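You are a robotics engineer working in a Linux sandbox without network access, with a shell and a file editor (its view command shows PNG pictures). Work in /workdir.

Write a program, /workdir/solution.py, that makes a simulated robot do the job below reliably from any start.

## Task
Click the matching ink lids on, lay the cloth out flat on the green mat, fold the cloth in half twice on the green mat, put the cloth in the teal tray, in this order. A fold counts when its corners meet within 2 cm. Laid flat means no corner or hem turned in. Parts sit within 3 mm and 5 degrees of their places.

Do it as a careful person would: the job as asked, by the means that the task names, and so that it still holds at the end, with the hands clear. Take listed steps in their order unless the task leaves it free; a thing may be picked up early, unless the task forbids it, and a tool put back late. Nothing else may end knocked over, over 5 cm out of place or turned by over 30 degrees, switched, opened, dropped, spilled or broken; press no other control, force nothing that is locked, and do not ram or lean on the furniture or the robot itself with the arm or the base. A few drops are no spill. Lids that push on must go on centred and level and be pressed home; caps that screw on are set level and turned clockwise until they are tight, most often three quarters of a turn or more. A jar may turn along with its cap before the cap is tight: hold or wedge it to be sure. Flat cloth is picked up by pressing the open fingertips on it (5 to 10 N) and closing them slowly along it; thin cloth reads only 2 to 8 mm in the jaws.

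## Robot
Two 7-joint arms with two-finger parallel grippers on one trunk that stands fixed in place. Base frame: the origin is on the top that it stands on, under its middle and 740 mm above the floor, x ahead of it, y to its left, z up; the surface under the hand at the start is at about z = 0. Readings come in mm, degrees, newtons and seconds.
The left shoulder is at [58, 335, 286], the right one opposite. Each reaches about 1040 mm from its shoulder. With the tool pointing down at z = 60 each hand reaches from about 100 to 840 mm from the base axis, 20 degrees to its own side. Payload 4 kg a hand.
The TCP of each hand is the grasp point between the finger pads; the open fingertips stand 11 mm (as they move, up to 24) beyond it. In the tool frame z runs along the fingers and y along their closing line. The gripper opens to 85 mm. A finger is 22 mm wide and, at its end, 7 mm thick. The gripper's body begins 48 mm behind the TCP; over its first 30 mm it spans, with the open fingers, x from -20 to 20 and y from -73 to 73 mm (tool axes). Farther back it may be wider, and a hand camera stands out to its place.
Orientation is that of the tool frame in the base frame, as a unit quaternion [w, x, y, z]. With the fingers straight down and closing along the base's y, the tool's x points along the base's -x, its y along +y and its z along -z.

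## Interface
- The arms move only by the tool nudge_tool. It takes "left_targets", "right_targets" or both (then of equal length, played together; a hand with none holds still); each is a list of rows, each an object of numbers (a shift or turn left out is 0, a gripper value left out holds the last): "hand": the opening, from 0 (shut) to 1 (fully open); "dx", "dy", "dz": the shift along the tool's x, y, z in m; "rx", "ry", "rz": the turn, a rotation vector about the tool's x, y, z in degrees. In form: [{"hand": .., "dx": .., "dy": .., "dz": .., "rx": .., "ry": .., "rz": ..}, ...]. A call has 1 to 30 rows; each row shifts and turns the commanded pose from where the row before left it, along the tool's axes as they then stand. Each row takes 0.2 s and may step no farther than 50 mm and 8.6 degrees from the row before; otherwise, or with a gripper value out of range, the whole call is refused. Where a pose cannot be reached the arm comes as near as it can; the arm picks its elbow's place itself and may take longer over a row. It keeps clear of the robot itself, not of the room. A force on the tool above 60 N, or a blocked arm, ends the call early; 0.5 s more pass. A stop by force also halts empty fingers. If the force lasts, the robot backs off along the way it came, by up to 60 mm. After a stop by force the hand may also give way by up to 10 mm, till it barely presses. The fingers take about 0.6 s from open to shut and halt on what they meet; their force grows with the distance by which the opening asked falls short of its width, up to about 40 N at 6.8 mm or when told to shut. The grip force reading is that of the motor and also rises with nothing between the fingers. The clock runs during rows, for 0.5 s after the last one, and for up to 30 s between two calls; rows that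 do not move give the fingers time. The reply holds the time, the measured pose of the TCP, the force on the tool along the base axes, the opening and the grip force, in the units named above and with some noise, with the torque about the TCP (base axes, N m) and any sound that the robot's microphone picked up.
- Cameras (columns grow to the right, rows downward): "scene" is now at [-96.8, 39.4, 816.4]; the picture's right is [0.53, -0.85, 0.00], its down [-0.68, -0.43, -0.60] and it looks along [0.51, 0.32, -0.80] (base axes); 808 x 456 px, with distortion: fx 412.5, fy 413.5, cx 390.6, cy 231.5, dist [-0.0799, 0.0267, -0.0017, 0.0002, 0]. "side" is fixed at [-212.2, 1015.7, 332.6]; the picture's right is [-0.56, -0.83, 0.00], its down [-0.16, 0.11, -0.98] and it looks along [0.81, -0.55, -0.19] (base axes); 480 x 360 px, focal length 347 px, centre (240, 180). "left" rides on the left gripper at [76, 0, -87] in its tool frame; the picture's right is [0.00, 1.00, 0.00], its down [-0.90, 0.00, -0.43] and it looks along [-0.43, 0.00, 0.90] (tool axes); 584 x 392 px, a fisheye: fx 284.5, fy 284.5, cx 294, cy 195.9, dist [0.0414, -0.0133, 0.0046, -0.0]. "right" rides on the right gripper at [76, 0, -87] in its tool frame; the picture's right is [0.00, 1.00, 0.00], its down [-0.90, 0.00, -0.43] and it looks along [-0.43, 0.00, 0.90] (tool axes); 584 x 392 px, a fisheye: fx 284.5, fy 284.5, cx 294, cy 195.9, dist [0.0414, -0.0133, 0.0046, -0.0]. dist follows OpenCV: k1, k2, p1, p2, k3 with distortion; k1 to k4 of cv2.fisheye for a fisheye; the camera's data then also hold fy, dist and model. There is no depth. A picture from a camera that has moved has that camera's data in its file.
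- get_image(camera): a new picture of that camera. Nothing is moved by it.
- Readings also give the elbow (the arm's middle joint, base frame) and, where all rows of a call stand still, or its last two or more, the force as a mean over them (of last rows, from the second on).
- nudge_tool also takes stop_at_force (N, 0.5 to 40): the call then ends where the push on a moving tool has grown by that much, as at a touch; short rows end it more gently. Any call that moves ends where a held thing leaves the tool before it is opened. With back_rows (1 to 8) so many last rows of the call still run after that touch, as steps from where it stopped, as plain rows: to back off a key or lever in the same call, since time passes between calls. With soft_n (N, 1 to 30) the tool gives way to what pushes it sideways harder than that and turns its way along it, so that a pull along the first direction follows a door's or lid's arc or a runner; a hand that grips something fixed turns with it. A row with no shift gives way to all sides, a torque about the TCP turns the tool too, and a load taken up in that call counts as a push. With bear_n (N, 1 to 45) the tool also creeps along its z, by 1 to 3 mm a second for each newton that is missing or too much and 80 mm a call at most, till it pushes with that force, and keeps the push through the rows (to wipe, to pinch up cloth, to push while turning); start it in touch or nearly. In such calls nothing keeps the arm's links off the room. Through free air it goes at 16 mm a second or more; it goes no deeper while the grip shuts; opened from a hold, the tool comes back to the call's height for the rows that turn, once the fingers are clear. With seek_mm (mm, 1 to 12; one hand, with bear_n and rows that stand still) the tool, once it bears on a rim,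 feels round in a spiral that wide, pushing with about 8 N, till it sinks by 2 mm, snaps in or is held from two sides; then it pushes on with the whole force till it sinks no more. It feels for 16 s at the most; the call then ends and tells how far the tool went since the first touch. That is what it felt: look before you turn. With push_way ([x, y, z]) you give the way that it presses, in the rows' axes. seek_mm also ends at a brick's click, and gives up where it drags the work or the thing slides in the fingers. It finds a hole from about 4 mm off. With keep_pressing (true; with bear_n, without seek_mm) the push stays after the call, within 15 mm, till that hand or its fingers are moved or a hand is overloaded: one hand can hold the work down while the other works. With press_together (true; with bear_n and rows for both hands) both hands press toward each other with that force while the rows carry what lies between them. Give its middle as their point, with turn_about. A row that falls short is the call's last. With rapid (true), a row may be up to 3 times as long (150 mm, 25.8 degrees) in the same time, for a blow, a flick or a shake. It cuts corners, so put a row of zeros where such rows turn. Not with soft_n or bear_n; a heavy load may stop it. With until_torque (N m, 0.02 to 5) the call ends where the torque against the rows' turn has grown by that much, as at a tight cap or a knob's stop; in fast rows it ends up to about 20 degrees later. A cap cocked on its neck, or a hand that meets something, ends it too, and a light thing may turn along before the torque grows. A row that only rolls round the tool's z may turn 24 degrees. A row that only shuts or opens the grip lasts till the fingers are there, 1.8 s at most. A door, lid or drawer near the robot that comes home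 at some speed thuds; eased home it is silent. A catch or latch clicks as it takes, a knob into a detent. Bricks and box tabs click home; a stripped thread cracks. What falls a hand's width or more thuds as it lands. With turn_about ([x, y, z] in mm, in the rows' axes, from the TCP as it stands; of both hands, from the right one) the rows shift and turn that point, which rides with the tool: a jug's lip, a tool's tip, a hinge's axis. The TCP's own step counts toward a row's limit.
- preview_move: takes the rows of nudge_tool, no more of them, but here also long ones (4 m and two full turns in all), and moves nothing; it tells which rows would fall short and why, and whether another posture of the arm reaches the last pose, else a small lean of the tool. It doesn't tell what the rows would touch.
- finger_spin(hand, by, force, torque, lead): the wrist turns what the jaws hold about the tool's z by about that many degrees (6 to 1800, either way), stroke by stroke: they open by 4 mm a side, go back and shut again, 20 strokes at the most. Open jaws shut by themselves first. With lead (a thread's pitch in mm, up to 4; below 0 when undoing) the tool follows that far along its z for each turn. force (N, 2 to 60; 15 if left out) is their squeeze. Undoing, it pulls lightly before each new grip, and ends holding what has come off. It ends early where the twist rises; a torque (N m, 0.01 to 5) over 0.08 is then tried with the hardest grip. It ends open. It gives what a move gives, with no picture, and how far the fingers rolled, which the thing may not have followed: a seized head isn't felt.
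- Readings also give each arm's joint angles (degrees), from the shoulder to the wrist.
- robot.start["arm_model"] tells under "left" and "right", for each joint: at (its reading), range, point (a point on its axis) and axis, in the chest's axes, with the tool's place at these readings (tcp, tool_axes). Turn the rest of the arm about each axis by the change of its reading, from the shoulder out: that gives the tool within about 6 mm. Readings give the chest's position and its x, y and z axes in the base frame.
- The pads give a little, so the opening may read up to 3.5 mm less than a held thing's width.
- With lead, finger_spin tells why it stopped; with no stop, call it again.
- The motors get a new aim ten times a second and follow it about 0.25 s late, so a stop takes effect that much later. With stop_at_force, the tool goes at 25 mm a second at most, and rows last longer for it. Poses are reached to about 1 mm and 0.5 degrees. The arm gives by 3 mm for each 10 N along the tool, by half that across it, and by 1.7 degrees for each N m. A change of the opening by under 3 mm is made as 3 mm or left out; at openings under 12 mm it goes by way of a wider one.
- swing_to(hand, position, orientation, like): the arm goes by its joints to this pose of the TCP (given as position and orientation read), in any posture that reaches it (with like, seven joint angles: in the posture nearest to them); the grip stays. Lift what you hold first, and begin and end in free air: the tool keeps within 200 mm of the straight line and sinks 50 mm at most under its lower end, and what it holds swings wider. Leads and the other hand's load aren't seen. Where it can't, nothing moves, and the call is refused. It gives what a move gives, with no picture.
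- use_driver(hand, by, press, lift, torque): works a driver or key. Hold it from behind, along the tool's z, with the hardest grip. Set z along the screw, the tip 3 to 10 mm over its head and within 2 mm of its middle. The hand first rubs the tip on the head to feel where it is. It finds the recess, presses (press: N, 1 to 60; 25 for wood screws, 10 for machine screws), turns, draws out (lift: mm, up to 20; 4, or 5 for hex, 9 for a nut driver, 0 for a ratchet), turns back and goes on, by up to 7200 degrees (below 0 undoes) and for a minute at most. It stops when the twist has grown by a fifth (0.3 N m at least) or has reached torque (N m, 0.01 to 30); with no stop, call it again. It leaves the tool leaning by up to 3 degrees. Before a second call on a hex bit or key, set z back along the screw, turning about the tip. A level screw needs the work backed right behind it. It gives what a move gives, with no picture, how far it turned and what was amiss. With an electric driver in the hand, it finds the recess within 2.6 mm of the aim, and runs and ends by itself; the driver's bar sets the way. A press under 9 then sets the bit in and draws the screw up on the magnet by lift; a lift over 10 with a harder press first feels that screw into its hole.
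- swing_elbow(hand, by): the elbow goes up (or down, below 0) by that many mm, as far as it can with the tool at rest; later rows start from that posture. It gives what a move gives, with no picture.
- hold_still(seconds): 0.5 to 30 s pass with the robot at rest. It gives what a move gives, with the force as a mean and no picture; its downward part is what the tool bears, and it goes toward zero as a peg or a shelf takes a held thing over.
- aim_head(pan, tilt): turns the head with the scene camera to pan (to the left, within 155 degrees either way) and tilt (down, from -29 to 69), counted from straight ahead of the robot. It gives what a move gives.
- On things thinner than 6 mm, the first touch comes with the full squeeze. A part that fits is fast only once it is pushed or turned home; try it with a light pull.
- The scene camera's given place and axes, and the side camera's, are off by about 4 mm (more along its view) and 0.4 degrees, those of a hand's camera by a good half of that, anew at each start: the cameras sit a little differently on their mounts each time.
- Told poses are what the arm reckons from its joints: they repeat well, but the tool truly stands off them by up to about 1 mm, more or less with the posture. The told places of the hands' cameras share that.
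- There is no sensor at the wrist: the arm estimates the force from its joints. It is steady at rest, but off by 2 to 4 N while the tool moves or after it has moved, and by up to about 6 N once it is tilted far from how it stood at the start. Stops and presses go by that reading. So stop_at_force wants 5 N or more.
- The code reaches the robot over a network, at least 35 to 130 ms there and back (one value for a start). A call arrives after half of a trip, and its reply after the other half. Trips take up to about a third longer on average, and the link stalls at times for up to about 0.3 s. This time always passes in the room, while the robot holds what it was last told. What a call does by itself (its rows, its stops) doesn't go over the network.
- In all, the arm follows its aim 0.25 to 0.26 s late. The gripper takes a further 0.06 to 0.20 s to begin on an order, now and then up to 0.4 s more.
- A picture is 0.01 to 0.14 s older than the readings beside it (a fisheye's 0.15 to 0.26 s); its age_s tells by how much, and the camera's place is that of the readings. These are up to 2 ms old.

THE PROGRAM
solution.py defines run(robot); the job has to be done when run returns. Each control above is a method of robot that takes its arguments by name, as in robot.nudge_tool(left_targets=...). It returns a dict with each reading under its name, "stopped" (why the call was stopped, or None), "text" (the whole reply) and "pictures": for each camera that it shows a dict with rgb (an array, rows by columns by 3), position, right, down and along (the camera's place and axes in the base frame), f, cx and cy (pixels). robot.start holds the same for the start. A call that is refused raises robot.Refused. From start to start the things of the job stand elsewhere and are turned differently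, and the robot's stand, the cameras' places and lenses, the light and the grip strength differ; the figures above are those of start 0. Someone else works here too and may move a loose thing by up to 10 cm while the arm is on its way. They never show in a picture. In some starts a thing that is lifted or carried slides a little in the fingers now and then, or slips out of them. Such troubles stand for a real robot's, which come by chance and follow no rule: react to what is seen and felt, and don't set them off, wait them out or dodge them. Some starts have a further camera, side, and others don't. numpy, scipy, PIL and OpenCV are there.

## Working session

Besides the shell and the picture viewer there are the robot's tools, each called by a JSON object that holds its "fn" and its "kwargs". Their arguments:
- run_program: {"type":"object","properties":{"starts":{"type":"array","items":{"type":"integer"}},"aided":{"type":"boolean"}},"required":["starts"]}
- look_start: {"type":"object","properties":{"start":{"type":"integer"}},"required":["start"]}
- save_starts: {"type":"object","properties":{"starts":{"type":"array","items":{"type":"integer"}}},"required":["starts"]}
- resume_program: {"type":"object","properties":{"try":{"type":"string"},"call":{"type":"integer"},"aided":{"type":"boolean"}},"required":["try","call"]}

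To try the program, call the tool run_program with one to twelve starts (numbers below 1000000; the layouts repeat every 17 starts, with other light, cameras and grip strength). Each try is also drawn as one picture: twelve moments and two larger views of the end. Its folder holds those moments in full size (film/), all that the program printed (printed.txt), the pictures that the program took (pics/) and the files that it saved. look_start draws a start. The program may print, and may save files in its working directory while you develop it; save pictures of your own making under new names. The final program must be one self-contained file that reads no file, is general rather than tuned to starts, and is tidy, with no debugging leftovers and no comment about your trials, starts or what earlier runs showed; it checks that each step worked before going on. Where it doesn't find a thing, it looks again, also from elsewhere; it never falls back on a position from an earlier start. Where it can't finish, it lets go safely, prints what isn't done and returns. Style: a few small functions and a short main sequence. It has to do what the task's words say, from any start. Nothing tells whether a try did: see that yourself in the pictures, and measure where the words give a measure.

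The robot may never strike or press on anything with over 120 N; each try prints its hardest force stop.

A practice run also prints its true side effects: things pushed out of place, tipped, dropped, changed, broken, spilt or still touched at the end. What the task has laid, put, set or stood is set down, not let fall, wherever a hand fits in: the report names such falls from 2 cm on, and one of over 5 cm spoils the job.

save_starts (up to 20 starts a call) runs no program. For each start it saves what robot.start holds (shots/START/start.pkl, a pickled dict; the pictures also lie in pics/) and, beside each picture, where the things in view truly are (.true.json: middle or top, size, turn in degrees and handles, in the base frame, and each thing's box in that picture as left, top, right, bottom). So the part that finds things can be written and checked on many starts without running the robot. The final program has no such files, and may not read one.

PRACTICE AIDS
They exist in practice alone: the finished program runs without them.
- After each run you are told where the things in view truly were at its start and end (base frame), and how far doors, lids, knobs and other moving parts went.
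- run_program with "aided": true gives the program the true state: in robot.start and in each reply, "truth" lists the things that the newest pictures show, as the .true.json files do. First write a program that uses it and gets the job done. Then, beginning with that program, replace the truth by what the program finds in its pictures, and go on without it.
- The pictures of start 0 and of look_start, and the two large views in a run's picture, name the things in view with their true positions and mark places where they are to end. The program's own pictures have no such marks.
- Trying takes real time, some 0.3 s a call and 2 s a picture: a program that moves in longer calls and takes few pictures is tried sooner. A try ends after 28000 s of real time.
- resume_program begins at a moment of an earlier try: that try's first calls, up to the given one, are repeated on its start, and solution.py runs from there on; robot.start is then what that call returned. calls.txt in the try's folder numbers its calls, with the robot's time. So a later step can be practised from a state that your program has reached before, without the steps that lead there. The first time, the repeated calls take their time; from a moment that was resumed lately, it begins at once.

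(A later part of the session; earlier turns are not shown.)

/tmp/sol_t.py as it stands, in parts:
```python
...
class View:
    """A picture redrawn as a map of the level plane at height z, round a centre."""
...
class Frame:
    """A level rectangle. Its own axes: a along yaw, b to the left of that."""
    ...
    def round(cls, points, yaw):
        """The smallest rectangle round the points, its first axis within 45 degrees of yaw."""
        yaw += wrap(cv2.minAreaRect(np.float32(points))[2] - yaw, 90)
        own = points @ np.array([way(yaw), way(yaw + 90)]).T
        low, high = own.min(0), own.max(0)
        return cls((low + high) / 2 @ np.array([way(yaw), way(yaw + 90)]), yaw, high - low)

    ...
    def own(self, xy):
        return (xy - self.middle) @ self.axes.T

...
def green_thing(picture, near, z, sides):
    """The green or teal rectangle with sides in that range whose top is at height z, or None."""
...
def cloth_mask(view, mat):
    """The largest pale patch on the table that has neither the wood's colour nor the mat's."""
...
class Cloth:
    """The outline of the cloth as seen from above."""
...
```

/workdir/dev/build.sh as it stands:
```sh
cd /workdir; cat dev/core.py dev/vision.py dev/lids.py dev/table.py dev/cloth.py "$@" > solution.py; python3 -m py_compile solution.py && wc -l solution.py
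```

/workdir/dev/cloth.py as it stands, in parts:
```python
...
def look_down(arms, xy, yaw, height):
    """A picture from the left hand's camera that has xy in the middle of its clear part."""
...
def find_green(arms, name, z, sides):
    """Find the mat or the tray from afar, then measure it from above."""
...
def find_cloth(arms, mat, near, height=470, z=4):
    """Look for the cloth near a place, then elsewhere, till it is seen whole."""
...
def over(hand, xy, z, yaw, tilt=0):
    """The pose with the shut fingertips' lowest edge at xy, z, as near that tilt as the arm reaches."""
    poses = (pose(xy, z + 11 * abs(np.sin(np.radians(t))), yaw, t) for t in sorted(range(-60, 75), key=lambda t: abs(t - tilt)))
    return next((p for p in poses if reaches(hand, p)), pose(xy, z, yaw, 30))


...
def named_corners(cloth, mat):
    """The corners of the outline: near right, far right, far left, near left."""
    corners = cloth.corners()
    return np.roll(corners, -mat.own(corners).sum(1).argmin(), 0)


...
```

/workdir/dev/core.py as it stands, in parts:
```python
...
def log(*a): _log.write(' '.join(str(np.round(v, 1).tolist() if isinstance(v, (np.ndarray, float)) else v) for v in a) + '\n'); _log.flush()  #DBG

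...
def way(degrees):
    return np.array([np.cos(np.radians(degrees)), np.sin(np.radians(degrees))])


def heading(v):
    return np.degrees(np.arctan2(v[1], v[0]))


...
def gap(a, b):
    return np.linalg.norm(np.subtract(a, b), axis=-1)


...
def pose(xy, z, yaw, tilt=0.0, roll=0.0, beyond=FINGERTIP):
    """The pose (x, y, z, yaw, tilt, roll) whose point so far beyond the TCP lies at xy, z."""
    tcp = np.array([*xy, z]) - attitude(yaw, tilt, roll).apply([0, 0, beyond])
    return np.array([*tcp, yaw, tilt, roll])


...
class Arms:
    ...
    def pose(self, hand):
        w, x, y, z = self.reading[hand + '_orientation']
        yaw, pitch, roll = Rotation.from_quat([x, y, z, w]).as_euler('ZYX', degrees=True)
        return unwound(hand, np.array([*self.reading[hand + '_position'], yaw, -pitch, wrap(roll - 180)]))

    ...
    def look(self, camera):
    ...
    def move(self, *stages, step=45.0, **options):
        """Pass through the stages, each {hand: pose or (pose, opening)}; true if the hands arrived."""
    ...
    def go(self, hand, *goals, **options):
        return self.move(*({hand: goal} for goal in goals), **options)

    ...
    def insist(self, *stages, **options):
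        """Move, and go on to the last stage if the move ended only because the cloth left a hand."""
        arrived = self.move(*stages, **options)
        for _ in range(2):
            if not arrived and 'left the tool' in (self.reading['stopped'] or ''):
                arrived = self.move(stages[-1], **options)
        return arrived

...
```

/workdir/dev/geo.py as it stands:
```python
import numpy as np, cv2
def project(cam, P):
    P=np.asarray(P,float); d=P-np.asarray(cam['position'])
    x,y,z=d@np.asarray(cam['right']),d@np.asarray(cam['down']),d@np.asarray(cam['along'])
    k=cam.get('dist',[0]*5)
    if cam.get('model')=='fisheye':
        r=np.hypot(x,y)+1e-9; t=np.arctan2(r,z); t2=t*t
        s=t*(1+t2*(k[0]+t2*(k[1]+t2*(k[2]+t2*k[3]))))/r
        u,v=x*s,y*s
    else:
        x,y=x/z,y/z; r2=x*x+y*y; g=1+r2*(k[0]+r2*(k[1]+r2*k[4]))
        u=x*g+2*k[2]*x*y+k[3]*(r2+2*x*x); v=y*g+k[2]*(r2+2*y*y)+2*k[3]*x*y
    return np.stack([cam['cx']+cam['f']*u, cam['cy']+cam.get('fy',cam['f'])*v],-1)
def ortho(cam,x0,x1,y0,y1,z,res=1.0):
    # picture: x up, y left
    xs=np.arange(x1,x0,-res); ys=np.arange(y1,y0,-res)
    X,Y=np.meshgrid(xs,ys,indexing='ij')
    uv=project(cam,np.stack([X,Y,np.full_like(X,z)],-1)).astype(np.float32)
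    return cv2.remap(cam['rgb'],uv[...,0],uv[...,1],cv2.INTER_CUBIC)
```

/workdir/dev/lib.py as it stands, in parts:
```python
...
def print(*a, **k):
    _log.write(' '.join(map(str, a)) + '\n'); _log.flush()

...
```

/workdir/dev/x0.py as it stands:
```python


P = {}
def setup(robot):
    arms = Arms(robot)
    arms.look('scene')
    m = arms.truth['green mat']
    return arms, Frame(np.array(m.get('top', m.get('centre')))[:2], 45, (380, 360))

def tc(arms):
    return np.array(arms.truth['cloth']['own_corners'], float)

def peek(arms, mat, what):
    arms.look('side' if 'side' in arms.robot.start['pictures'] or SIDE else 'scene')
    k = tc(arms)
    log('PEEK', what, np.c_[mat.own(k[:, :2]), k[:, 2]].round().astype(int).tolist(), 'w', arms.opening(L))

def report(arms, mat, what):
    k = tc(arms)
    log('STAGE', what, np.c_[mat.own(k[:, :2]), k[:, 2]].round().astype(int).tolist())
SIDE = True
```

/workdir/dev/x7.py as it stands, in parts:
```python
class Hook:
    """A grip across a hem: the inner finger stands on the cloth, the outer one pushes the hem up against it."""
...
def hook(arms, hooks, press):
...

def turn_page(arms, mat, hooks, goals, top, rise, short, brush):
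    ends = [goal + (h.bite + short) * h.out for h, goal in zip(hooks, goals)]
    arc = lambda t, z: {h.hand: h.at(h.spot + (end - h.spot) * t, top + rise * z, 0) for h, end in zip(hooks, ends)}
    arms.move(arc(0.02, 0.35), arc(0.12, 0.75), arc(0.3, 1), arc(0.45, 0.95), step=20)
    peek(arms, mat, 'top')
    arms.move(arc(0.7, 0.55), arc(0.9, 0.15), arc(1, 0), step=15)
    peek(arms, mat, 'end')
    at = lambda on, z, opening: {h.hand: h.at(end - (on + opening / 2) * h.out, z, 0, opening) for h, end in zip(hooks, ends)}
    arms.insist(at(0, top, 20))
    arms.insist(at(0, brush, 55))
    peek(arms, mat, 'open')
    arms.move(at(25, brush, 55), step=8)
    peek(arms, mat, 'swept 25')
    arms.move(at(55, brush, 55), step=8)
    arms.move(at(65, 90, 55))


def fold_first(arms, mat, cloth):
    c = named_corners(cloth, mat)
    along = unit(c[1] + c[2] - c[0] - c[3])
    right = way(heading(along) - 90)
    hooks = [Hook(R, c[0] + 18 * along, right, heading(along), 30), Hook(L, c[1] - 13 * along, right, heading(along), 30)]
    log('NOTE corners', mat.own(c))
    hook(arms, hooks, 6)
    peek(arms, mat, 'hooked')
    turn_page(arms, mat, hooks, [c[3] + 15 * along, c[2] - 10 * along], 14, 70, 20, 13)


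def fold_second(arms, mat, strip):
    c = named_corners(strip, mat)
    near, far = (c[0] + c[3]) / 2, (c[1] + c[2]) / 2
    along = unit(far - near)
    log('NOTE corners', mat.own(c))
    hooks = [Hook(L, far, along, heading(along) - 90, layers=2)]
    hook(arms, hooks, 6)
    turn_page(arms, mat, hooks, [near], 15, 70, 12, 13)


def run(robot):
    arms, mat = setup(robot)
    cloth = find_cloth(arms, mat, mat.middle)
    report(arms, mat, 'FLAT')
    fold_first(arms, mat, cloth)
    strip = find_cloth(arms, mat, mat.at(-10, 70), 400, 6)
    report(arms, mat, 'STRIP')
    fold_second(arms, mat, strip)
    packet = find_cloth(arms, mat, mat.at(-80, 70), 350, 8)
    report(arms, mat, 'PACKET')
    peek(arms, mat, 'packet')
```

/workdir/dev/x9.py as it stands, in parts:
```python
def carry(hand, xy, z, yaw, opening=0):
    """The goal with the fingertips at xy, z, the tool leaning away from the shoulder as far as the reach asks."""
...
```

View /tmp/a.png

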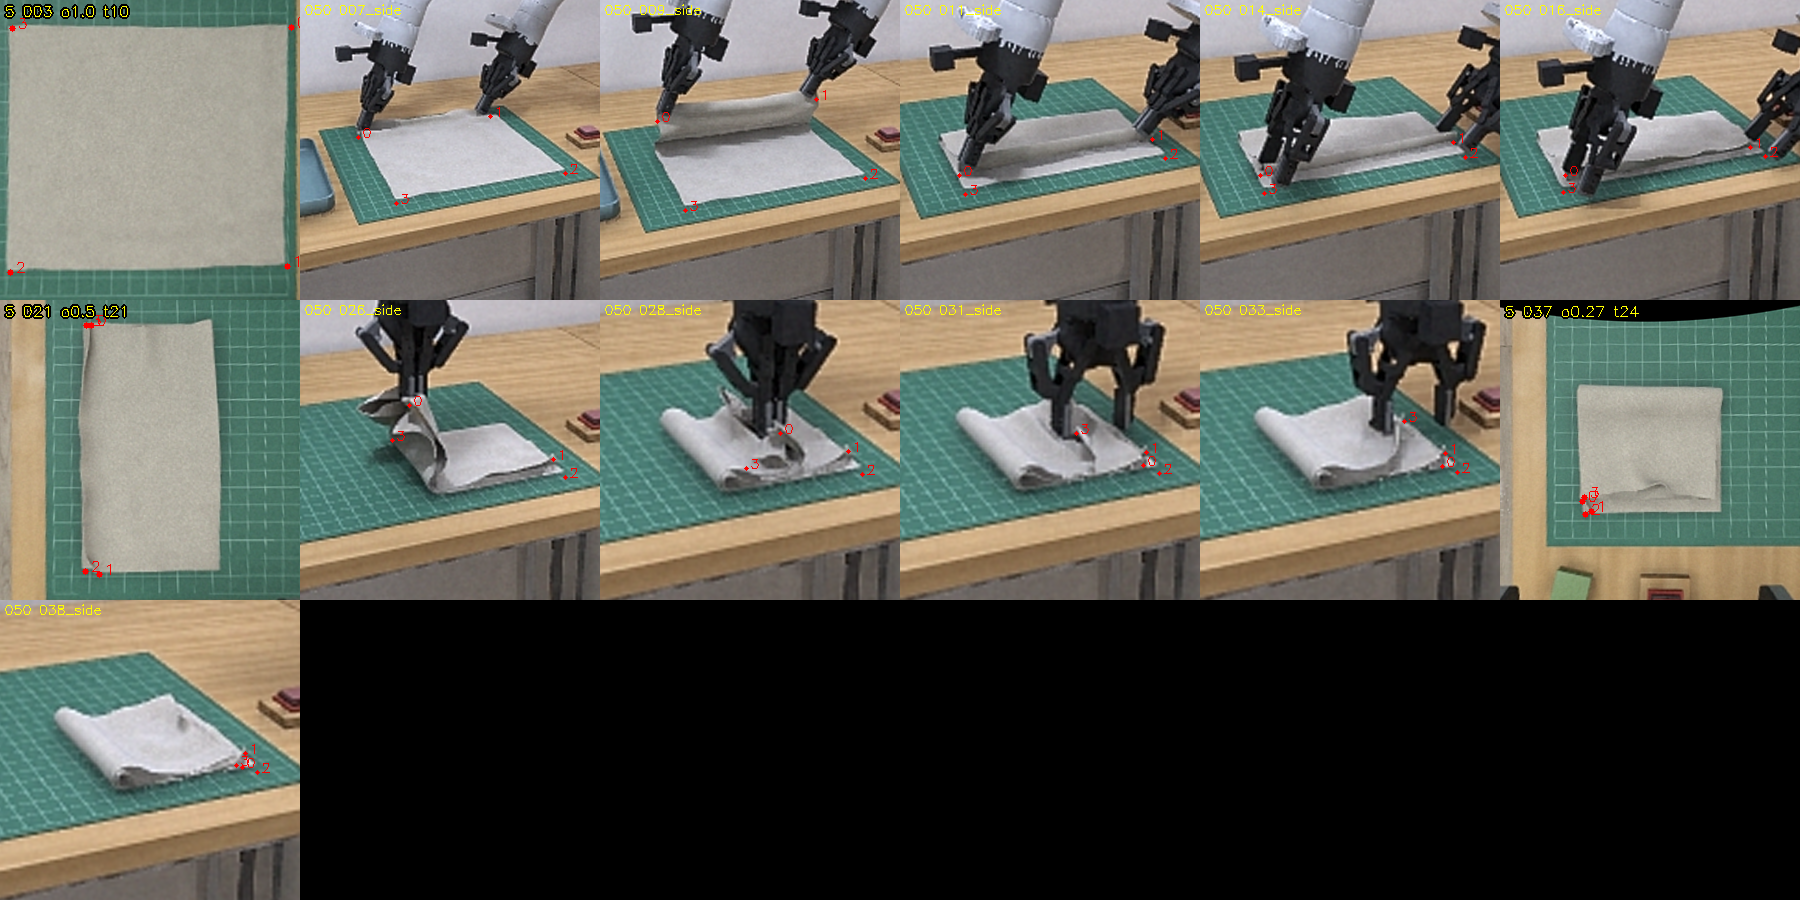

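```bash
cd /workdir; cat dev/lids.py
```

```text
# ---------------------------------------------------------------- the ink lids

COLOURS = ('red', 'green', 'blue')
LID = ((39, 0), (39, 16))                    # outlines as squares: side and height, mm
PAD = ((39, 10), (39, 17), (29, 25.5))
LID_ON_PAD = ((39, 10), (39, 33))
BLOCK = (190, 56)
PAD_PITCH = 65
PAD_RISE = 17                                # a seated lid is this much higher than a lying one


class Ink:
    """The places of the pads and of the loose lids, by colour."""

    def __init__(self, pads, lids):
        self.pads, self.lids = pads, lids
        first, last = max(combinations(pads.values(), 2), key=lambda ends: gap(*ends))
        self.middle, self.yaw = (first + last) / 2, heading(last - first)

    def from_block(self, points):
        """How far points lie outside the block, in mm; below 0 on it."""
        over = np.abs((points - self.middle) @ np.array([way(self.yaw), way(self.yaw + 90)]).T) - (95, 28)
        return over.max(-1)

    def room(self, points, colour):
        """How near the points come to the block or to a lid of another colour."""
        others = [gap(points, xy).min() - 24 for c, xy in self.lids.items() if c != colour]
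        return min([self.from_block(points).min(), *others])


def colour_spots(view, colour):
    """The middle of each patch of an ink colour, and how clearly it shows the dark rim of a pad."""
    lines = cv2.morphologyEx(np.log(view.rgb.max(2) + 4), cv2.MORPH_BLACKHAT, view.disc(11))
    patches = view.blobs(view.tidied(view.tidied(view.coloured(colour), 1, 3), 7, 13), 450, 4200)
    inner = lambda middle: gap(view.xy, middle) < 17
    middles = [view.xy[patch].mean(0) for patch in patches]
    return [(middle, np.percentile(lines[inner(middle)], 92)) for middle in middles]


def row_misfit(spots):
    """How far three spots are from being the row of pads, in mm."""
    first, middle, last = min(((a, b, c) for i in range(3) for a, b, c in [np.roll(spots, i, 0)]),
                              key=lambda r: gap((r[0] + r[2]) / 2, r[1]))
    return gap((first + last) / 2, middle) + abs(gap(first, last) - 2 * PAD_PITCH) / 2


def ink_things(picture, z=17):
    """The pads and lids that a picture shows, or None if it doesn't show the row of pads."""
    view = View(picture, (450, 350), 400, z, 1.5)
    spots = [colour_spots(view, colour) for colour in COLOURS]
    cost = lambda three: row_misfit([s[0] for s in three]) - 10 * min(sum(s[1] for s in three), 1)
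    pads = min(product(*spots), key=cost, default=None)
    if pads is None or row_misfit([s[0] for s in pads]) > 14:
        return None
    lids = {colour: min((s for s in found if s is not pad), key=lambda s: gap(s[0], pad[0]))[0]
            for colour, found, pad in zip(COLOURS, spots, pads) if len(found) > 1}
    return Ink({colour: pad[0] for colour, pad in zip(COLOURS, pads)}, lids)


def fit_square(picture, colour, near, shape):
    """Place and yaw of the thing of this colour and shape that a close picture shows near a place."""
    view = View(picture, near, 60, shape[-1][1], 1.0)
    patches = view.blobs(view.tidied(view.coloured(colour), 7, 9), 500, 4200)
    if not patches:
        return None
    patch = view.inside(view.xy[min(patches, key=lambda p: gap(view.xy[p].mean(0), near))]) > -0.5
    other = np.any([view.coloured(name) for name in HUES if name != colour], 0)
    votes = patch * 1.0 - (other & ~patch) - 0.15 * ~patch

    def cover(p):
        corners = [view.drawn(rectangle(p[:2], p[2], side, side), z) for side, z in shape]
        return np.clip(view.inside(np.vstack(corners)) / 1.5 + 0.5, 0, 1)

    loss = lambda p: -(cover(p) * votes).sum()
    start = min((np.r_[view.xy[patch].mean(0), yaw] for yaw in range(0, 90, 10)), key=loss)
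    best = optimize.minimize(loss, start, method='Nelder-Mead', options={
        'initial_simplex': start + np.vstack([np.zeros(3), np.diag([3, 3, 6])]), 'xatol': 0.1, 'fatol': 0.2}).x
    covered = cover(best) > 0.5
    fit_square.q = ((covered & patch).sum() / covered.sum(), (covered & patch).sum() / patch.sum(), view.seen[covered].mean())  #DBG
    log('   fit', colour, best, np.round(fit_square.q, 2).tolist())  #DBG
    whole = view.seen[covered].mean() > 0.97 and (covered & patch).sum() > 0.5 * covered.sum()
    return (best[:2], best[2]) if whole else None


def find_ink(arms, colour=None):
    """Look for the pads, and for the lid of a colour, from one place after another."""
    found = None
    for xy, z, yaw in (((450, 420), 260, 20), ((470, 300), 280, -10), ((400, 480), 230, 50)):
        arms.go(L, raised(arms.aim[L], 130), pose(xy, z, yaw))
        for camera in ('scene', L):
            ink = ink_things(arms.look(camera))
            log('   ink', ink and (np.round(list(ink.pads.values())).tolist(), {c: np.round(v).tolist() for c, v in ink.lids.items()}))  #DBG
            if ink and colour in (None, *ink.lids):
                return ink
            found = ink or found
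    if not found:
        raise Trouble('the ink pads cannot be found')
    return found


def raised(p, z):
    return np.array([*p[:2], max(p[2], z), *p[3:]])


def lid_pose(xy, rise, yaw, tilt):
    """The pose of a hand that holds a lid whose foot is at the height rise."""
    return pose(xy, rise + 10 + 11 * abs(np.sin(np.radians(tilt))), yaw, tilt, beyond=15)


def lid_grasp(ink, colour, xy, yaws):
    """The yaw at the lid, the yaw at its pad and the tilt for both: in reach, with room for the fingers."""
    options = []
    for yaw, pad_yaw in product(yaws, (ink.yaw, ink.yaw + 180)):
        fingers = np.vstack([rectangle(xy + side * way(yaw + 90), yaw, 22, 9) for side in (-31, 31)])
        tilt = next((t for t in range(0, -36, -1) if reaches(L, lid_pose(xy, 0, yaw, t))
                     and reaches(L, lid_pose(ink.pads[colour], PAD_RISE, pad_yaw, t))), None)
        if tilt is not None:
            tight = max(0, 5 - ink.room(fingers, colour))
            options.append((3 * tight - tilt + 0.05 * (abs(wrap(yaw - 20)) + abs(wrap(pad_yaw - 20))), yaw, pad_yaw, tilt))
    if not options:
        raise Trouble(f'the {colour} lid lies out of reach')
    return min(options)[1:]


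def close_look(arms, colour, shape, xy, yaw, tilt):
    """Hover short of a place and fit the square thing there, from a second spot if need be."""
    for back, aside in ((42, 0), (30, 20), (55, -20)):
        if not arms.go(L, lid_pose(xy - back * way(yaw) + aside * way(yaw + 90), 45, yaw, tilt)):
            raise Trouble(f'the hand was stopped near the {colour} lid or pad')
        found = fit_square(arms.look(L), colour, xy, shape)
        if found:
            return found
    raise Trouble(f'the {colour} lid or pad is no longer where it was')


def pick_lid(arms, ink, colour):
    """Take the lid by two sides; returns the yaw and tilt with which it goes on its pad."""
    xy = ink.lids.get(colour, ink.pads[colour])
    rise = 20 if ink.from_block(xy) < -5 else 0
    shape = [(side, z + rise) for side, z in LID]
    yaw, _, tilt = lid_grasp(ink, colour, xy, [heading(xy - SHOULDER[L][:2])])
    arms.go(L, (lid_pose(xy, 90, yaw, tilt), 52))
    for _ in range(4):
        seen, turn = close_look(arms, colour, shape, xy, yaw, tilt)
        better, pad_yaw, tilt = lid_grasp(ink, colour, seen, turn + 90 * np.arange(4))
        steady = gap(seen, xy) < 8 and abs(wrap(better - yaw)) < 8
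        xy, yaw = seen, better
        if steady:
            break
    arms.go(L, lid_pose(xy, rise + 24, yaw, tilt))
    if not arms.go(L, lid_pose(xy, rise, yaw, tilt), step=5, stop_at_force=9):
        arms.go(L, arms.aim[L] + [0, 0, 2, 0, 0, 0])
    arms.go(L, (arms.aim[L], 0))
    if not holds_lid(arms):
        raise Trouble(f'the {colour} lid was missed')
    return pad_yaw, tilt


def holds_lid(arms):
    return 35 < arms.opening(L) < 43


def carry_lid(arms, xy, yaw, tilt):
    """Carry the lid low, just clear of the other things."""
    above = lid_pose(xy, 45, yaw, tilt)
    arms.go(L, raised(arms.aim[L], above[2]), above, step=30)
    if not holds_lid(arms):
        raise Trouble('a lid slipped from the fingers')


def press_lid(arms, xy, yaw, tilt):
    """Lower the lid onto its pad, feel for the fit and press; true if it clicked home."""
    arms.go(L, lid_pose(xy, 38, yaw, tilt), lid_pose(xy, PAD_RISE + 13, yaw, tilt), step=15)
    arms.heard = ''
    arms.go(L, lid_pose(xy, PAD_RISE - 3, yaw, tilt), step=2, stop_at_force=6)
    downward = attitude(yaw, tilt).inv().apply([0, 0, -1]).tolist()
    entered = lambda: arms.pose(L)[2] < lid_pose(xy, PAD_RISE + 5, yaw, tilt)[2]
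    plain, seek = {}, {'seek_mm': 6}
    for manner in (plain, seek, plain) if entered() or 'snap' in arms.heard else (seek, plain):
        arms.nudge({L: [{}] * 8}, bear_n=20, push_way=downward, **manner)
        arms.ease(L)
        if 'snap' in arms.heard:
            return True
    return False


def set_lid_aside(arms, ink, colour, yaw, tilt):
    """Put the lid down on a free spot beside the block, where it settles level."""
    spots = [ink.middle + a * way(ink.yaw) + b * way(ink.yaw + 90) for a in (0, -50, 50) for b in (-75, 75)]
    spot = max(spots, key=lambda xy: (reaches(L, lid_pose(xy, 0, yaw, tilt)), wrap(heading(xy - ink.middle) - 45) > 0,
                                      ink.room(xy[None], colour)))
    carry_lid(arms, spot, yaw, tilt)
    arms.go(L, lid_pose(spot, 0, yaw, tilt), step=5, stop_at_force=6)


def put_lid_on(arms, colour):
    ink = find_ink(arms, colour)
    yaw, tilt = pick_lid(arms, ink, colour)
    pad = ink.pads[colour]
    try:
        for _ in range(2):
            carry_lid(arms, pad - 42 * way(yaw), yaw, tilt)
            pad, turn = close_look(arms, colour, PAD, pad, yaw, tilt)
            yaw += wrap(turn - yaw, 90)
            if holds_lid(arms) and press_lid(arms, pad, yaw, tilt):
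                return
        raise Trouble(f'the {colour} lid did not click')
    except Trouble:
        if holds_lid(arms):
            set_lid_aside(arms, ink, colour, yaw, tilt)
        raise


def let_go_of_lid(arms):
    arms.go(L, (arms.aim[L], 54))
    arms.go(L, raised(arms.aim[L], 100))


def put_lids_on(arms):
    for colour in COLOURS:
        for tries_left in range(5, -1, -1):
            try:
                put_lid_on(arms, colour)
                break
            except Trouble as trouble:
                log('TROUBLE', trouble)  #DBG
                if not tries_left:
                    raise
            finally:
                let_go_of_lid(arms)
    return find_ink(arms)
```

```bash
cd /workdir; cat dev/load.py; cat dev/top.py | head -40; ls runs | tail -30 | tr '\n' ' '; ls runs/038_start5 | tr '\n' ' '
```

```text
import os,glob,json,sys
os.chdir('/tmp')
exec(''.join(open('/workdir/dev/'+f).read() for f in ('core.py','vision.py','lids.py','table.py','cloth.py')))
os.chdir('/workdir')
import sys, glob, pickle, os, numpy as np, cv2
sys.path.insert(0,'/workdir/dev')
from geo import *
def top(f, half=220, res=0.8, c=None):
    cam,truth,_=pickle.load(open(f,'rb'))
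    if c is None:
        if 'cloth' in truth: c=np.array(truth['cloth']['centre'][:2])
        else:
            p,a=np.array(cam['position']),np.array(cam['along']); c=(p-a*p[2]/a[2])[:2]
    n=int(2*half/res); g=(np.arange(n)-n/2)*res
    A,B=np.meshgrid(-g,-g,indexing='ij')
    P=np.stack([c[0]+(A-B)*.7071,c[1]+(A+B)*.7071,np.full_like(A,3)],-1)
    uv=project(cam,P).astype(np.float32)
    im=cv2.remap(cam['rgb'],uv[...,0],uv[...,1],cv2.INTER_CUBIC)[:,:,::-1].copy()
    if 'cloth' in truth:
        for i,q in enumerate(truth['cloth']['own_corners']):
            o=np.array(cam['position']); q=np.array(q); q=o+(q-o)*(3-o[2])/(q[2]-o[2]+1e-6)
            d=q[:2]-c; a=(d[0]+d[1])*.7071; b=(d[1]-d[0])*.7071
            pt=(int(np.clip(n/2-b/res,-999,2999)),int(np.clip(n/2-a/res,-999,2999)))
            cv2.circle(im,pt,3,(0,0,255),-1); cv2.putText(im,str(i),(pt[0]+5,pt[1]),0,0.5,(0,0,255),1)
        lab=f"{os.path.basename(f)[4:7]} o{truth['cloth']['lies_open']} t{truth['cloth']['top_z']:.0f}"
    else: lab=os.path.basename(f)[4:-4]
    lab=f.split('/')[-2][9:]+' '+lab
    cv2.putText(im,lab,(4,16),0,0.5,(0,0,0),3); cv2.putText(im,lab,(4,16),0,0.5,(0,255,255),1)
    return im
if __name__=='__main__':
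    files=[f for p in sys.argv[1].split(',') for f in sorted(glob.glob(p))]
    cols=int(sys.argv[2]) if len(sys.argv)>2 else 3
    res=float(sys.argv[3]) if len(sys.argv)>3 else 0.9
    ims=[top(f,res=res) for f in files]
    cols=min(cols,len(ims))
    while len(ims)%cols: ims.append(ims[0]*0)
    cv2.imwrite('/tmp/a.png',np.vstack([np.hstack(ims[i:i+cols]) for i in range(0,len(ims),cols)]))
037_start3 037_start4 037_start5 037_start6 037_start8 037_start9 038_start0 038_start1 038_start11 038_start12 038_start13 038_start15 038_start3 038_start4 038_start5 038_start6 038_start7 038_start8 039_start8 040_start8 041_start8 042_start8 043_start5 044_start5 045_start5 046_start5 047_start5 048_start5 049_start5 050_start5 calls.txt film film.png log.txt look002_left.pkl look004_left.pkl look006_left.pkl look008_left.pkl look022_left.pkl look034_left.pkl look040_left.pkl look045_left.pkl look059_side.pkl look066_left.pkl look068_left.pkl pics printed.txt solution.py 
```

```bash
cd /workdir; cat > dev/tcal.py <<'E'
exec(open('/workdir/dev/load.py').read())
for f in sorted(glob.glob('runs/03[78]_*/look*left.pkl')+glob.glob('runs/050*/look003*')):
    pic,truth,rd=pickle.load(open(f,'rb'))
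    c=truth.get('cloth')
    if not c or c['lies_open']<0.985 or 'green mat' not in truth: continue
    mat=Frame(np.array(truth['green mat']['top'][:2]),45,(380,360))
    k=np.array(c['own_corners'],float)[:,:2]
    view=View(pic,k.mean(0),300,4,1.5); m=cloth_mask(view,mat)
    if m is None: continue
    cl=Cloth(view,m); n=named_corners(cl,mat)
    k=np.array([k[gap(k,p).argmin()] for p in n])
    e=mat.own(n)-mat.own(k)
    g=green_thing(pic,mat.middle,2,(300,460))
    print(f[5:16],f[-16:-9],'mean',e.mean(0).round(1),'size',(e[[1,2]].mean(0)-e[[0,3]].mean(0))[0].round(1),(e[[2,3]].mean(0)-e[[0,1]].mean(0))[1].round(1),'mat',g and (mat.own(g.middle).round(1),g.size.round(0)), np.round(rd['left_position']))
E
python3 dev/tcal.py 2>&1 | cut -c1-170
```

```text
037_start0/ look069 mean [5.3 2.7] size -4.9 -4.2 mat (array([3.5, 2.1]), array([372., 352.])) [632. 460. 371.]
037_start0/ look071 mean [1.1 4.2] size -3.9 -3.2 mat (array([-9.2,  4.2]), array([352., 351.])) [590. 422. 400.]
037_start0/ look098 mean [-0.5 12.2] size -10.6 14.1 mat (array([2.8, 4.2]), array([371., 351.])) [631. 459. 370.]
037_start5/ look064 mean [-2.7  2.1] size 8.8 -13.4 mat (array([7.1, 4.2]), array([365., 354.])) [633. 456. 370.]
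037_start5/ look066 mean [3.4 0.3] size -1.2 5.1 mat (array([-12.7,   4.2]), array([328., 356.])) [570. 413. 398.]
037_start6/ look044 mean [-1.3  2.9] size -0.2 -0.9 mat (array([-3.,  3.]), array([378., 358.])) [626. 456. 371.]
037_start6/ look046 mean [-7.2  8.8] size -4.4 8.7 mat (array([-10.2,   3.2]), array([366., 357.])) [585. 435. 401.]
038_start0/ look049 mean [4.5 1.9] size 1.2 -1.2 mat (array([2.8, 1.4]), array([373., 354.])) [632. 459. 374.]
038_start0/ look051 mean [-0.3  2.9] size 1.2 -5.5 mat (array([26.9,  2.8]), array([314., 351.])) [592. 451. 403.]
038_start0/ look057 mean [3.4 2.4] size -0.5 -1.2 mat (array([34.6,  0.7]), array([307., 352.])) [632. 460. 374.]
038_start0/ look059 mean [4.  1.9] size 4.8 -2.3 mat (array([1.4, 1.4]), array([373., 354.])) [591. 449. 404.]
038_start0/ look061 mean [3.4 2.4] size -2.7 -1.2 mat (array([38.9,  0.7]), array([301., 352.])) [633. 459. 374.]
038_start0/ look063 mean [2.1 3.2] size 2.1 -3.9 mat (array([0.7, 3.5]), array([372., 352.])) [593. 450. 403.]
038_start0/ look069 mean [5.3 2.7] size 2.1 -2.5 mat (array([36.8,  1.4]), array([303., 354.])) [632. 458. 374.]
038_start0/ look071 mean [4.8 2.1] size 4.2 -3.5 mat (array([36.1,  2.1]), array([301., 352.])) [592. 448. 404.]
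038_start0/ look089 mean [2.4 2.4] size -1.9 -1.6 mat (array([2.8, 2.1]), array([373., 352.])) [632. 460. 372.]
038_start1/ look137 mean [ 1.3 -2.9] size -4.1 -5.8 mat (array([-1.1, -3.1]), array([375., 352.])) [635. 452. 372.]
038_start11 look074 mean [1.6 1.1] size -4.9 -8.8 mat (array([1.4, 1.4]), array([373., 354.])) [597. 421. 370.]
038_start11 look080 mean [0.8 1.3] size -2.7 -5.1 mat (array([1.4, 1.4]), array([373., 354.])) [597. 420. 370.]
038_start11 look100 mean [-0.   1.6] size 0.0 -6.7 mat (array([1.4, 1.4]), array([373., 354.])) [597. 421. 370.]
038_start13 look073 mean [ 0.5 -1.6] size 1.4 -1.4 mat (array([ 1.1, -1.1]), array([373., 352.])) [634. 455. 370.]
038_start13 look079 mean [2.1 0. ] size 2.1 -1.1 mat (array([ 2.8, -1.4]), array([373., 354.])) [634. 455. 370.]
038_start13 look085 mean [ 1.6 -0.5] size 1.1 -2.5 mat (array([ 2.8, -1.4]), array([373., 354.])) [634. 454. 369.]
038_start13 look105 mean [2.7 1.1] size 2.1 -2.1 mat (array([ 2.1, -1.4]), array([372., 354.])) [633. 454. 369.]
038_start15 look052 mean [-0.   1.6] size -0.0 -0.4 mat (array([0.9, 1.3]), array([381., 361.])) [598. 420. 370.]
038_start3/ look049 mean [-1.3 -0.8] size -1.9 -4.8 mat (array([-1.5,  0.9]), array([372., 351.])) [597. 487. 372.]
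038_start3/ look073 mean [0.  1.1] size -1.4 -1.1 mat (array([-0. ,  3.5]), array([371., 352.])) [596. 488. 371.]
038_start4/ look059 mean [1.3 3.4] size -0.2 -6.2 mat (array([2.1, 2.1]), array([375., 355.])) [634. 454. 372.]
038_start4/ look061 mean [1.3 3.4] size -0.2 -6.2 mat (array([2.1, 2.1]), array([375., 355.])) [634. 454. 372.]
038_start4/ look079 mean [3.7 2.1] size -1.1 -2.1 mat (array([2.1, 2.1]), array([375., 355.])) [635. 454. 371.]
038_start4/ look081 mean [3.2 2.1] size -2.1 -2.1 mat (array([2.1, 2.1]), array([375., 355.])) [635. 454. 371.]
038_start5/ look040 mean [3.4 4.5] size -0.2 -3.7 mat (array([2.8, 4.2]), array([376., 356.])) [632. 458. 370.]
038_start5/ look045 mean [3.4 4.5] size -0.2 -3.7 mat (array([-2.8,  4.2]), array([365., 356.])) [653. 424. 299.]
038_start6/ look043 mean [-3.2  3.2] size 1.4 -2.8 mat (array([-3.5,  3.5]), array([379., 358.])) [627. 453. 371.]
038_start6/ look045 mean [-3.2  3.2] size 1.4 -2.8 mat (array([-3.4,  3.5]), array([379., 359.])) [627. 452. 371.]
038_start6/ look066 mean [-3.7  1.6] size 4.2 3.9 mat (array([-3.5,  2.9]), array([378., 358.])) [628. 451. 372.]
038_start6/ look072 mean [-7.2  1.9] size 8.3 1.9 mat (array([-3.6,  3.5]), array([379., 359.])) [629. 451. 372.]
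038_start6/ look074 mean [-6.1  1.3] size 9.4 3.0 mat (array([-3.4,  3.3]), array([379., 359.])) [627. 451. 371.]
038_start6/ look092 mean [-2.7  3.2] size 3.2 0.0 mat (array([-3.1,  3.7]), array([378., 358.])) [627. 451. 372.]
038_start8/ look046 mean [2.4 0.3] size 0.5 0.2 mat (array([ 3.1, -0.1]), array([375., 355.])) [635. 458. 373.]
050_start5/ look003 mean [4.  4.5] size -1.2 -3.7 mat (array([2.8, 4.2]), array([376., 356.])) [632. 456. 371.]
```

```bash
cd /workdir; cat runs/050_start5/calls.txt | sed -n 18,24p | cut -c1-150; tail -3 runs/050_start5/calls.txt | cut -c1-150; python3 - <<'E'
s=open('dev/x7.py').read()
s=s[:s.index('def run(')]
s+='''
def pat(arms, mat, strokes, z):
    """Stroke outward with the shut fingertips, coming down to height z on the way."""
    at = lambda share, up: {hand: (over(hand, xy + share * shift, z + up, mat.yaw), 0) for hand, (xy, shift) in strokes.items()}
    arms.move(at(0, 90), at(0, 25))
    arms.move(at(0, 6), at(0.5, 4), at(1, 0), at(1, 0), step=8)
    log('NOTE', [arms.reading[h + '_force'] for h in strokes])
    arms.move(at(1, 80))


def run(robot):
    arms, mat = setup(robot)
    report(arms, mat, 'STRIP')
    arms.look('side')
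    k = tc(arms)[:, :2]
    left = mat.axes[1]
    pat(arms, mat, {R: (k[2] + 16 * mat.axes[0] - 35 * left, 32 * left), L: (k[3] - 4 * mat.axes[0] - 35 * left, 32 * left)}, 0)
    peek(arms, mat, 'patted')
    strip = find_cloth(arms, mat, mat.at(-10, 70), 400, 6)
    report(arms, mat, 'STRIP')
    fold_second(arms, mat, strip)
    packet = find_cloth(arms, mat, mat.at(-80, 70), 350, 8)
    report(arms, mat, 'PACKET')
    peek(arms, mat, 'packet')
'''
s=s.replace("15, 70, 12, 13)","15, 70, 3, 13)")
open('dev/x10.py','w').write(s)
E
bash dev/build.sh dev/x0.py dev/x10.py
```

```text
18 40.9 s nudge_tool
19 41.6 s nudge_tool
20 43.0 s nudge_tool
21 45.1 s nudge_tool
22 45.2 s get_image
23 48.0 s nudge_tool
24 49.9 s nudge_tool
76 154.1 s nudge_tool
77 154.2 s get_image
78 154.3 s get_image
1112 solution.py
```

{"fn": "resume_program", "kwargs": {"try": "050_start5", "call": 61, "aided": true}}

```text
start 5: the program ran to its end; ended at 165 s after 25 calls; force stops 0; side effects: none; picture: runs/051_start5/film.png
truly, at the start (base frame, mm): ink pad block middle [419.0, 309.0, 13.0], turned -136.0 degrees; red ink pad lid middle [306.0, 335.0, 8.0], turned 18.0 degrees; green ink pad lid middle [405.0, 440.0, 8.0], turned -148.0 degrees; blue ink pad lid middle [335.0, 404.0, 8.0], turned 142.0 degrees; cloth middle [570.0, 156.0, 17.0], its own corners [[628.0, 110.0, 1.0], [542.0, 54.0, 1.0], [456.0, 177.0, 9.0], [624.0, 246.0, 3.0]], 33% lying open; green mat top [677.0, 500.0, 2.0], turned -135.0 degrees; cloth tray top [885.0, 737.0, 4.0], turned -135.0 degrees
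truly, at the end (base frame, mm): ink pad block middle [419.0, 309.0, 13.0], turned -136.0 degrees; red ink pad lid middle [306.0, 335.0, 8.0], turned 18.0 degrees; green ink pad lid middle [405.0, 440.0, 8.0], turned -148.0 degrees; blue ink pad lid middle [335.0, 404.0, 8.0], turned 142.0 degrees; cloth middle [561.0, 492.0, 8.0], its own corners [[457.0, 514.0, 12.0], [464.0, 503.0, 17.0], [470.0, 492.0, 3.0], [484.0, 485.0, 31.0]], 26% lying open; green mat top [677.0, 500.0, 2.0], turned -135.0 degrees; cloth tray top [885.0, 737.0, 4.0], turned -135.0 degrees
```

```bash
cd /workdir; python3 dev/seq.py 360 051
```

```text
STAGE STRIP [[120, 128, 21], [-151, 120, 19], [-152, 138, 3], [126, 136, 4]]
NOTE [[4.1, -2.4, 1.0], [2.9, -0.2, 6.5]]
PEEK patted [[115, 162, 18], [-146, 145, 21], [-151, 141, 3], [126, 136, 3]] w 0.0
STAGE STRIP [[115, 162, 18], [-146, 145, 21], [-151, 141, 3], [126, 136, 3]]
NOTE corners [[-153.2, 5.3], [126.8, 1.1], [119.4, 167.6], [-144.7, 155.9]]
NOTE [[-2.0, 1.7, 8.4]]
GRIP [(6.9, (0.0))] [[4.5, 6.2, 7.8]]
PEEK top [[8, 157, 114], [-146, 144, 20], [-151, 141, 3], [13, 125, 89]] w 6.9
PEEK end [[-98, 155, 51], [-147, 147, 21], [-152, 141, 3], [-91, 123, 22]] w 6.9
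PEEK open [[-145, 166, 12], [-147, 153, 17], [-152, 141, 3], [-95, 117, 32]] w 54.8
PEEK swept 25 [[-146, 165, 12], [-148, 152, 17], [-152, 141, 3], [-104, 107, 30]] w 54.8
STAGE PACKET [[-146, 165, 12], [-148, 153, 17], [-152, 141, 3], [-147, 126, 31]]
PEEK packet [[-146, 165, 12], [-148, 153, 17], [-152, 141, 3], [-147, 126, 31]] w 85.1
```

View /tmp/a.png

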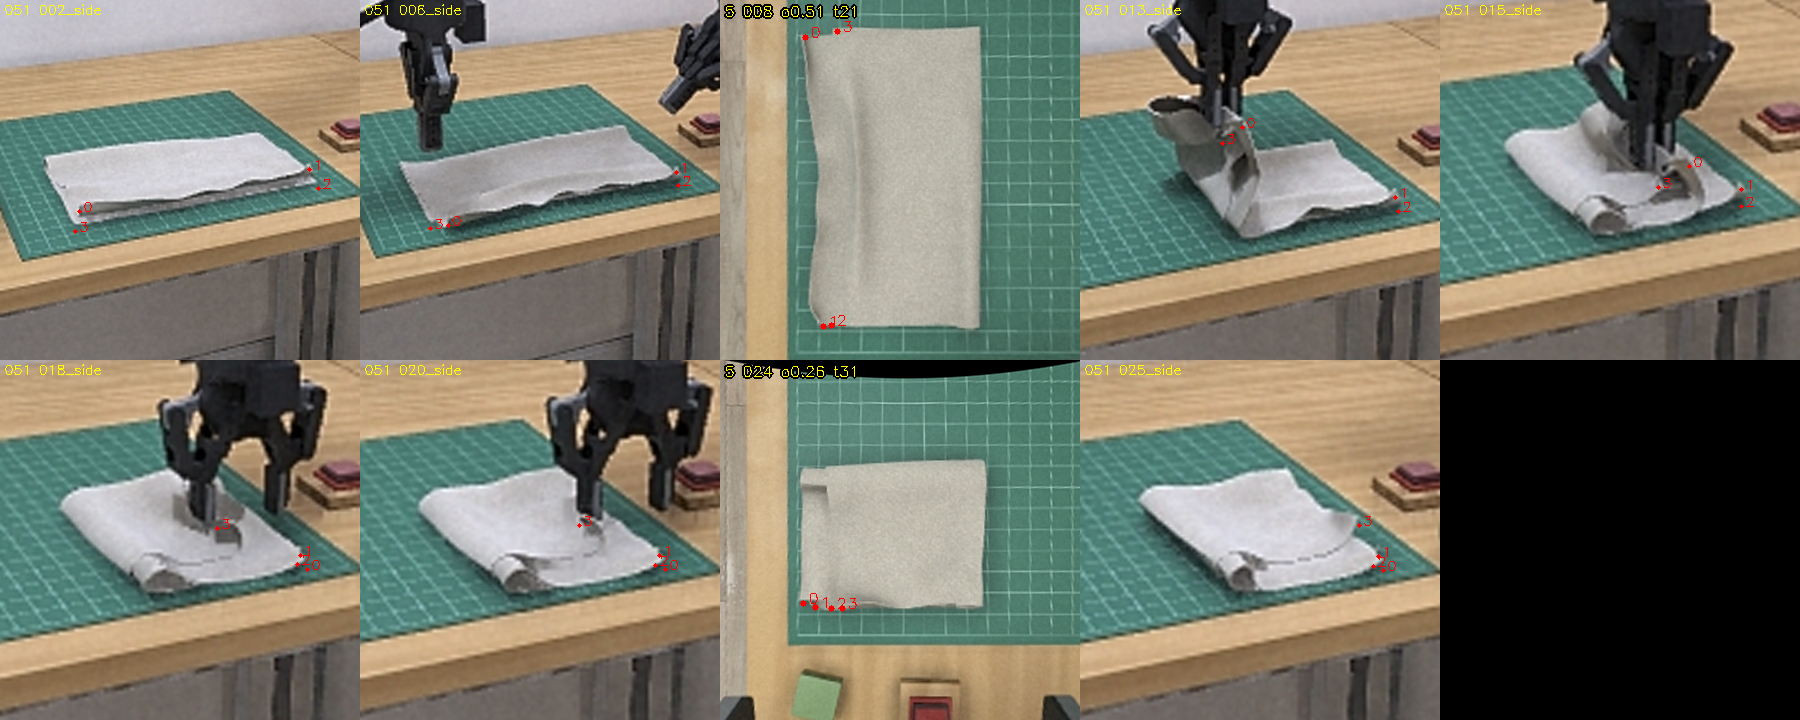

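```bash
cd /workdir; python3 - <<'E'
s=open('dev/x7.py').read()
s=s[:s.index('def turn_page')]
x9=open('dev/x9.py').read()
s=x9[:x9.index('def fold_first')]+s+'''
def to_tray(arms, mat, tray, packet):
    c = named_corners(packet, mat)
    frame = Frame.round(packet.outline, mat.yaw)
    log('NOTE corners', mat.own(c), frame.size)
    if MODE == 1:
        out, yaw, length = -frame.axes[0], frame.yaw - 90, frame.size[0]
    else:
        out, yaw, length = -frame.axes[1], frame.yaw, frame.size[1]
    h = Hook(L, frame.middle + out * length / 2, out, yaw, BITE, layers=4)
    if MODE == 2: h.tilt = 35
    hook(arms, [h], 7)
    peek(arms, mat, 'hooked')
    arms.go(L, h.at(h.spot, 50, 0), h.at(h.spot - 30 * out, length + 30, 0), step=25)
    peek(arms, mat, 'hang')
    turn = tray.yaw - frame.yaw
    out = way(heading(out) + turn)
    end = tray.middle + out * (length / 2 - BITE)
    at = lambda back, z, opening=0: carry(L, end - back * out, z, yaw + turn, opening)
    arms.go(L, at(70, length + 35), step=30)
    peek(arms, mat, 'over')
    arms.insist(*({L: at(back, z)} for back, z in ((70, length - 15), (40, 55), (0, 12))), step=15)
    log('NOTE', arms.pose(L), arms.reading['left_force'])
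    peek(arms, mat, 'down')
    arms.insist({L: at(-8, 9, 20)})
    arms.insist({L: at(-18, 6, 45)})
    peek(arms, mat, 'open')
    arms.go(L, at(-18, 50, 45), at(-18, 120, 45), step=15)


def run(robot):
    arms, mat = setup(robot)
    tray = find_green(arms, 'tray', 26, (170, 270))
    log('NOTE', tray.middle, tray.yaw, tray.size, arms.truth['cloth tray'])
    packet = find_cloth(arms, mat, mat.at(-80, 70), 350, 8)
    report(arms, mat, 'PACKET')
    to_tray(arms, mat, tray, packet)
    look_down(arms, tray.middle, mat.yaw, 400)
    report(arms, mat, 'TRAY')
    peek(arms, mat, 'tray')
MODE = 1; BITE = 45
'''
open('dev/x11.py','w').write(s)
E
bash dev/build.sh dev/x0.py dev/x11.py
```

```text
1105 solution.py
```

{"fn": "resume_program", "kwargs": {"try": "050_start5", "call": 78, "aided": true}}

```text
start 5: the program ran to its end; ended at 188 s after 26 calls; force stops 0; side effects: none; picture: runs/052_start5/film.png
truly, at the start (base frame, mm): ink pad block middle [419.0, 309.0, 13.0], turned -136.0 degrees; red ink pad lid middle [306.0, 335.0, 8.0], turned 18.0 degrees; green ink pad lid middle [405.0, 440.0, 8.0], turned -148.0 degrees; blue ink pad lid middle [335.0, 404.0, 8.0], turned 142.0 degrees; cloth middle [570.0, 156.0, 17.0], its own corners [[628.0, 110.0, 1.0], [542.0, 54.0, 1.0], [456.0, 177.0, 9.0], [624.0, 246.0, 3.0]], 33% lying open; green mat top [677.0, 500.0, 2.0], turned -135.0 degrees; cloth tray top [885.0, 737.0, 4.0], turned -135.0 degrees
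truly, at the end (base frame, mm): ink pad block middle [419.0, 309.0, 13.0], turned -136.0 degrees; red ink pad lid middle [306.0, 335.0, 8.0], turned 18.0 degrees; green ink pad lid middle [405.0, 440.0, 8.0], turned -148.0 degrees; blue ink pad lid middle [335.0, 404.0, 8.0], turned 142.0 degrees; cloth middle [897.0, 749.0, 14.0], its own corners [[811.0, 767.0, 5.0], [815.0, 759.0, 17.0], [854.0, 717.0, 5.0], [805.0, 775.0, 24.0]], 24% lying open; green mat top [677.0, 500.0, 2.0], turned -135.0 degrees; cloth tray top [885.0, 737.0, 4.0], turned -135.0 degrees; teal tray middle [885.0, 737.0, 13.0], turned -135.0 degrees
```

```bash
cd /workdir; sed -i 's/^MODE = 1/MODE = 2/' dev/x11.py; bash dev/build.sh dev/x0.py dev/x11.py
```

```text
1105 solution.py
```

{"fn": "resume_program", "kwargs": {"try": "050_start5", "call": 78, "aided": true}}

```text
start 5: the program ran to its end; ended at 184 s after 25 calls; force stops 0; side effects: none; picture: runs/053_start5/film.png
truly, at the start (base frame, mm): ink pad block middle [419.0, 309.0, 13.0], turned -136.0 degrees; red ink pad lid middle [306.0, 335.0, 8.0], turned 18.0 degrees; green ink pad lid middle [405.0, 440.0, 8.0], turned -148.0 degrees; blue ink pad lid middle [335.0, 404.0, 8.0], turned 142.0 degrees; cloth middle [570.0, 156.0, 17.0], its own corners [[628.0, 110.0, 1.0], [542.0, 54.0, 1.0], [456.0, 177.0, 9.0], [624.0, 246.0, 3.0]], 33% lying open; green mat top [677.0, 500.0, 2.0], turned -135.0 degrees; cloth tray top [885.0, 737.0, 4.0], turned -135.0 degrees
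truly, at the end (base frame, mm): ink pad block middle [419.0, 309.0, 13.0], turned -136.0 degrees; red ink pad lid middle [306.0, 335.0, 8.0], turned 18.0 degrees; green ink pad lid middle [405.0, 440.0, 8.0], turned -148.0 degrees; blue ink pad lid middle [335.0, 404.0, 8.0], turned 142.0 degrees; cloth middle [899.0, 749.0, 22.0], its own corners [[844.0, 751.0, 5.0], [859.0, 744.0, 10.0], [873.0, 746.0, 5.0], [828.0, 788.0, 10.0]], 17% lying open; green mat top [677.0, 500.0, 2.0], turned -135.0 degrees; cloth tray top [885.0, 737.0, 4.0], turned -135.0 degrees; teal tray middle [885.0, 737.0, 13.0], turned -135.0 degrees
```

```bash
cd /workdir; python3 dev/seq.py 300 052 053
```

```text
NOTE [886.0, 741.0] 45.0 [207.9, 227.7] {'name': 'cloth tray', 'top': [885.0, 737.0, 4.0], 'size': [204.0, 224.0], 'yaw': -135.0}
STAGE PACKET [[-134, 140, 12], [-144, 129, 19], [-151, 139, 3], [-130, 137, 14]]
NOTE corners [[-144.7, -11.7], [-7.9, -10.6], [-5.8, 146.4], [-147.9, 137.9]] [143.2, 163.3]
NOTE [[-3.5, 1.5, 13.4]]
GRIP [(4.0, (0.0))] [[-6.5, -2.6, 13.8]]
PEEK hooked [[-129, 133, 18], [-125, 108, 29], [-142, 117, 3], [-118, 135, 28]] w 4.0
PEEK hang [[-83, 139, 192], [-91, 110, 191], [-134, 66, 141], [-29, 84, 149]] w 3.6
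PEEK over [[338, 83, 155], [337, 64, 173], [321, 7, 124], [397, 28, 156]] w 3.6
NOTE [853.8, 717.9, 37.6, -47.7, 10.1, 31.8] [0.7, 3.9, -1.5]
PEEK down [[284, 93, 5], [281, 83, 18], [282, 25, 5], [284, 100, 23]] w 3.6
PEEK open [[284, 94, 5], [281, 86, 17], [279, 28, 5], [285, 104, 24]] w 45.5
STAGE TRAY [[284, 94, 5], [281, 86, 17], [279, 28, 5], [285, 104, 24]]
PEEK tray [[284, 94, 5], [281, 86, 17], [279, 28, 5], [285, 104, 24]] w 85.1
NOTE [884.0, 740.0] 45.0 [207.9, 226.3] {'name': 'cloth tray', 'top': [885.0, 737.0, 4.0], 'size': [204.0, 224.0], 'yaw': -135.0}
STAGE PACKET [[-134, 140, 12], [-144, 129, 19], [-151, 139, 3], [-130, 137, 14]]
NOTE corners [[-145.8, -12.7], [-7.9, -12.7], [-4.7, 145.3], [-146.8, 138.9]] [144.2, 164.4]
NOTE [[-0.6, 2.8, 9.9]]
GRIP [(6.3, 35)] [[3.8, -3.5, 7.5]]
PEEK hooked [[-136, 139, 13], [-146, 130, 18], [-152, 139, 3], [-132, 129, 15]] w 6.3
PEEK hang [[-92, 62, 54], [-92, 65, 51], [-64, 49, 18], [-90, 81, 78]] w 2.6
PEEK over [[309, 57, 59], [310, 57, 55], [337, 36, 24], [310, 73, 82]] w 2.6
NOTE [895.2, 709.1, 38.9, 50.7, 36.8, -16.3] [-1.2, 3.8, 1.5]
PEEK down [[294, 54, 10], [302, 42, 10], [313, 35, 5], [307, 92, 5]] w 2.6
PEEK open [[296, 59, 5], [301, 42, 9], [313, 35, 5], [310, 95, 11]] w 45.2
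STAGE TRAY [[296, 59, 5], [301, 44, 10], [313, 35, 5], [310, 97, 10]]
PEEK tray [[296, 59, 5], [301, 44, 10], [313, 35, 5], [310, 97, 10]] w 84.8
```

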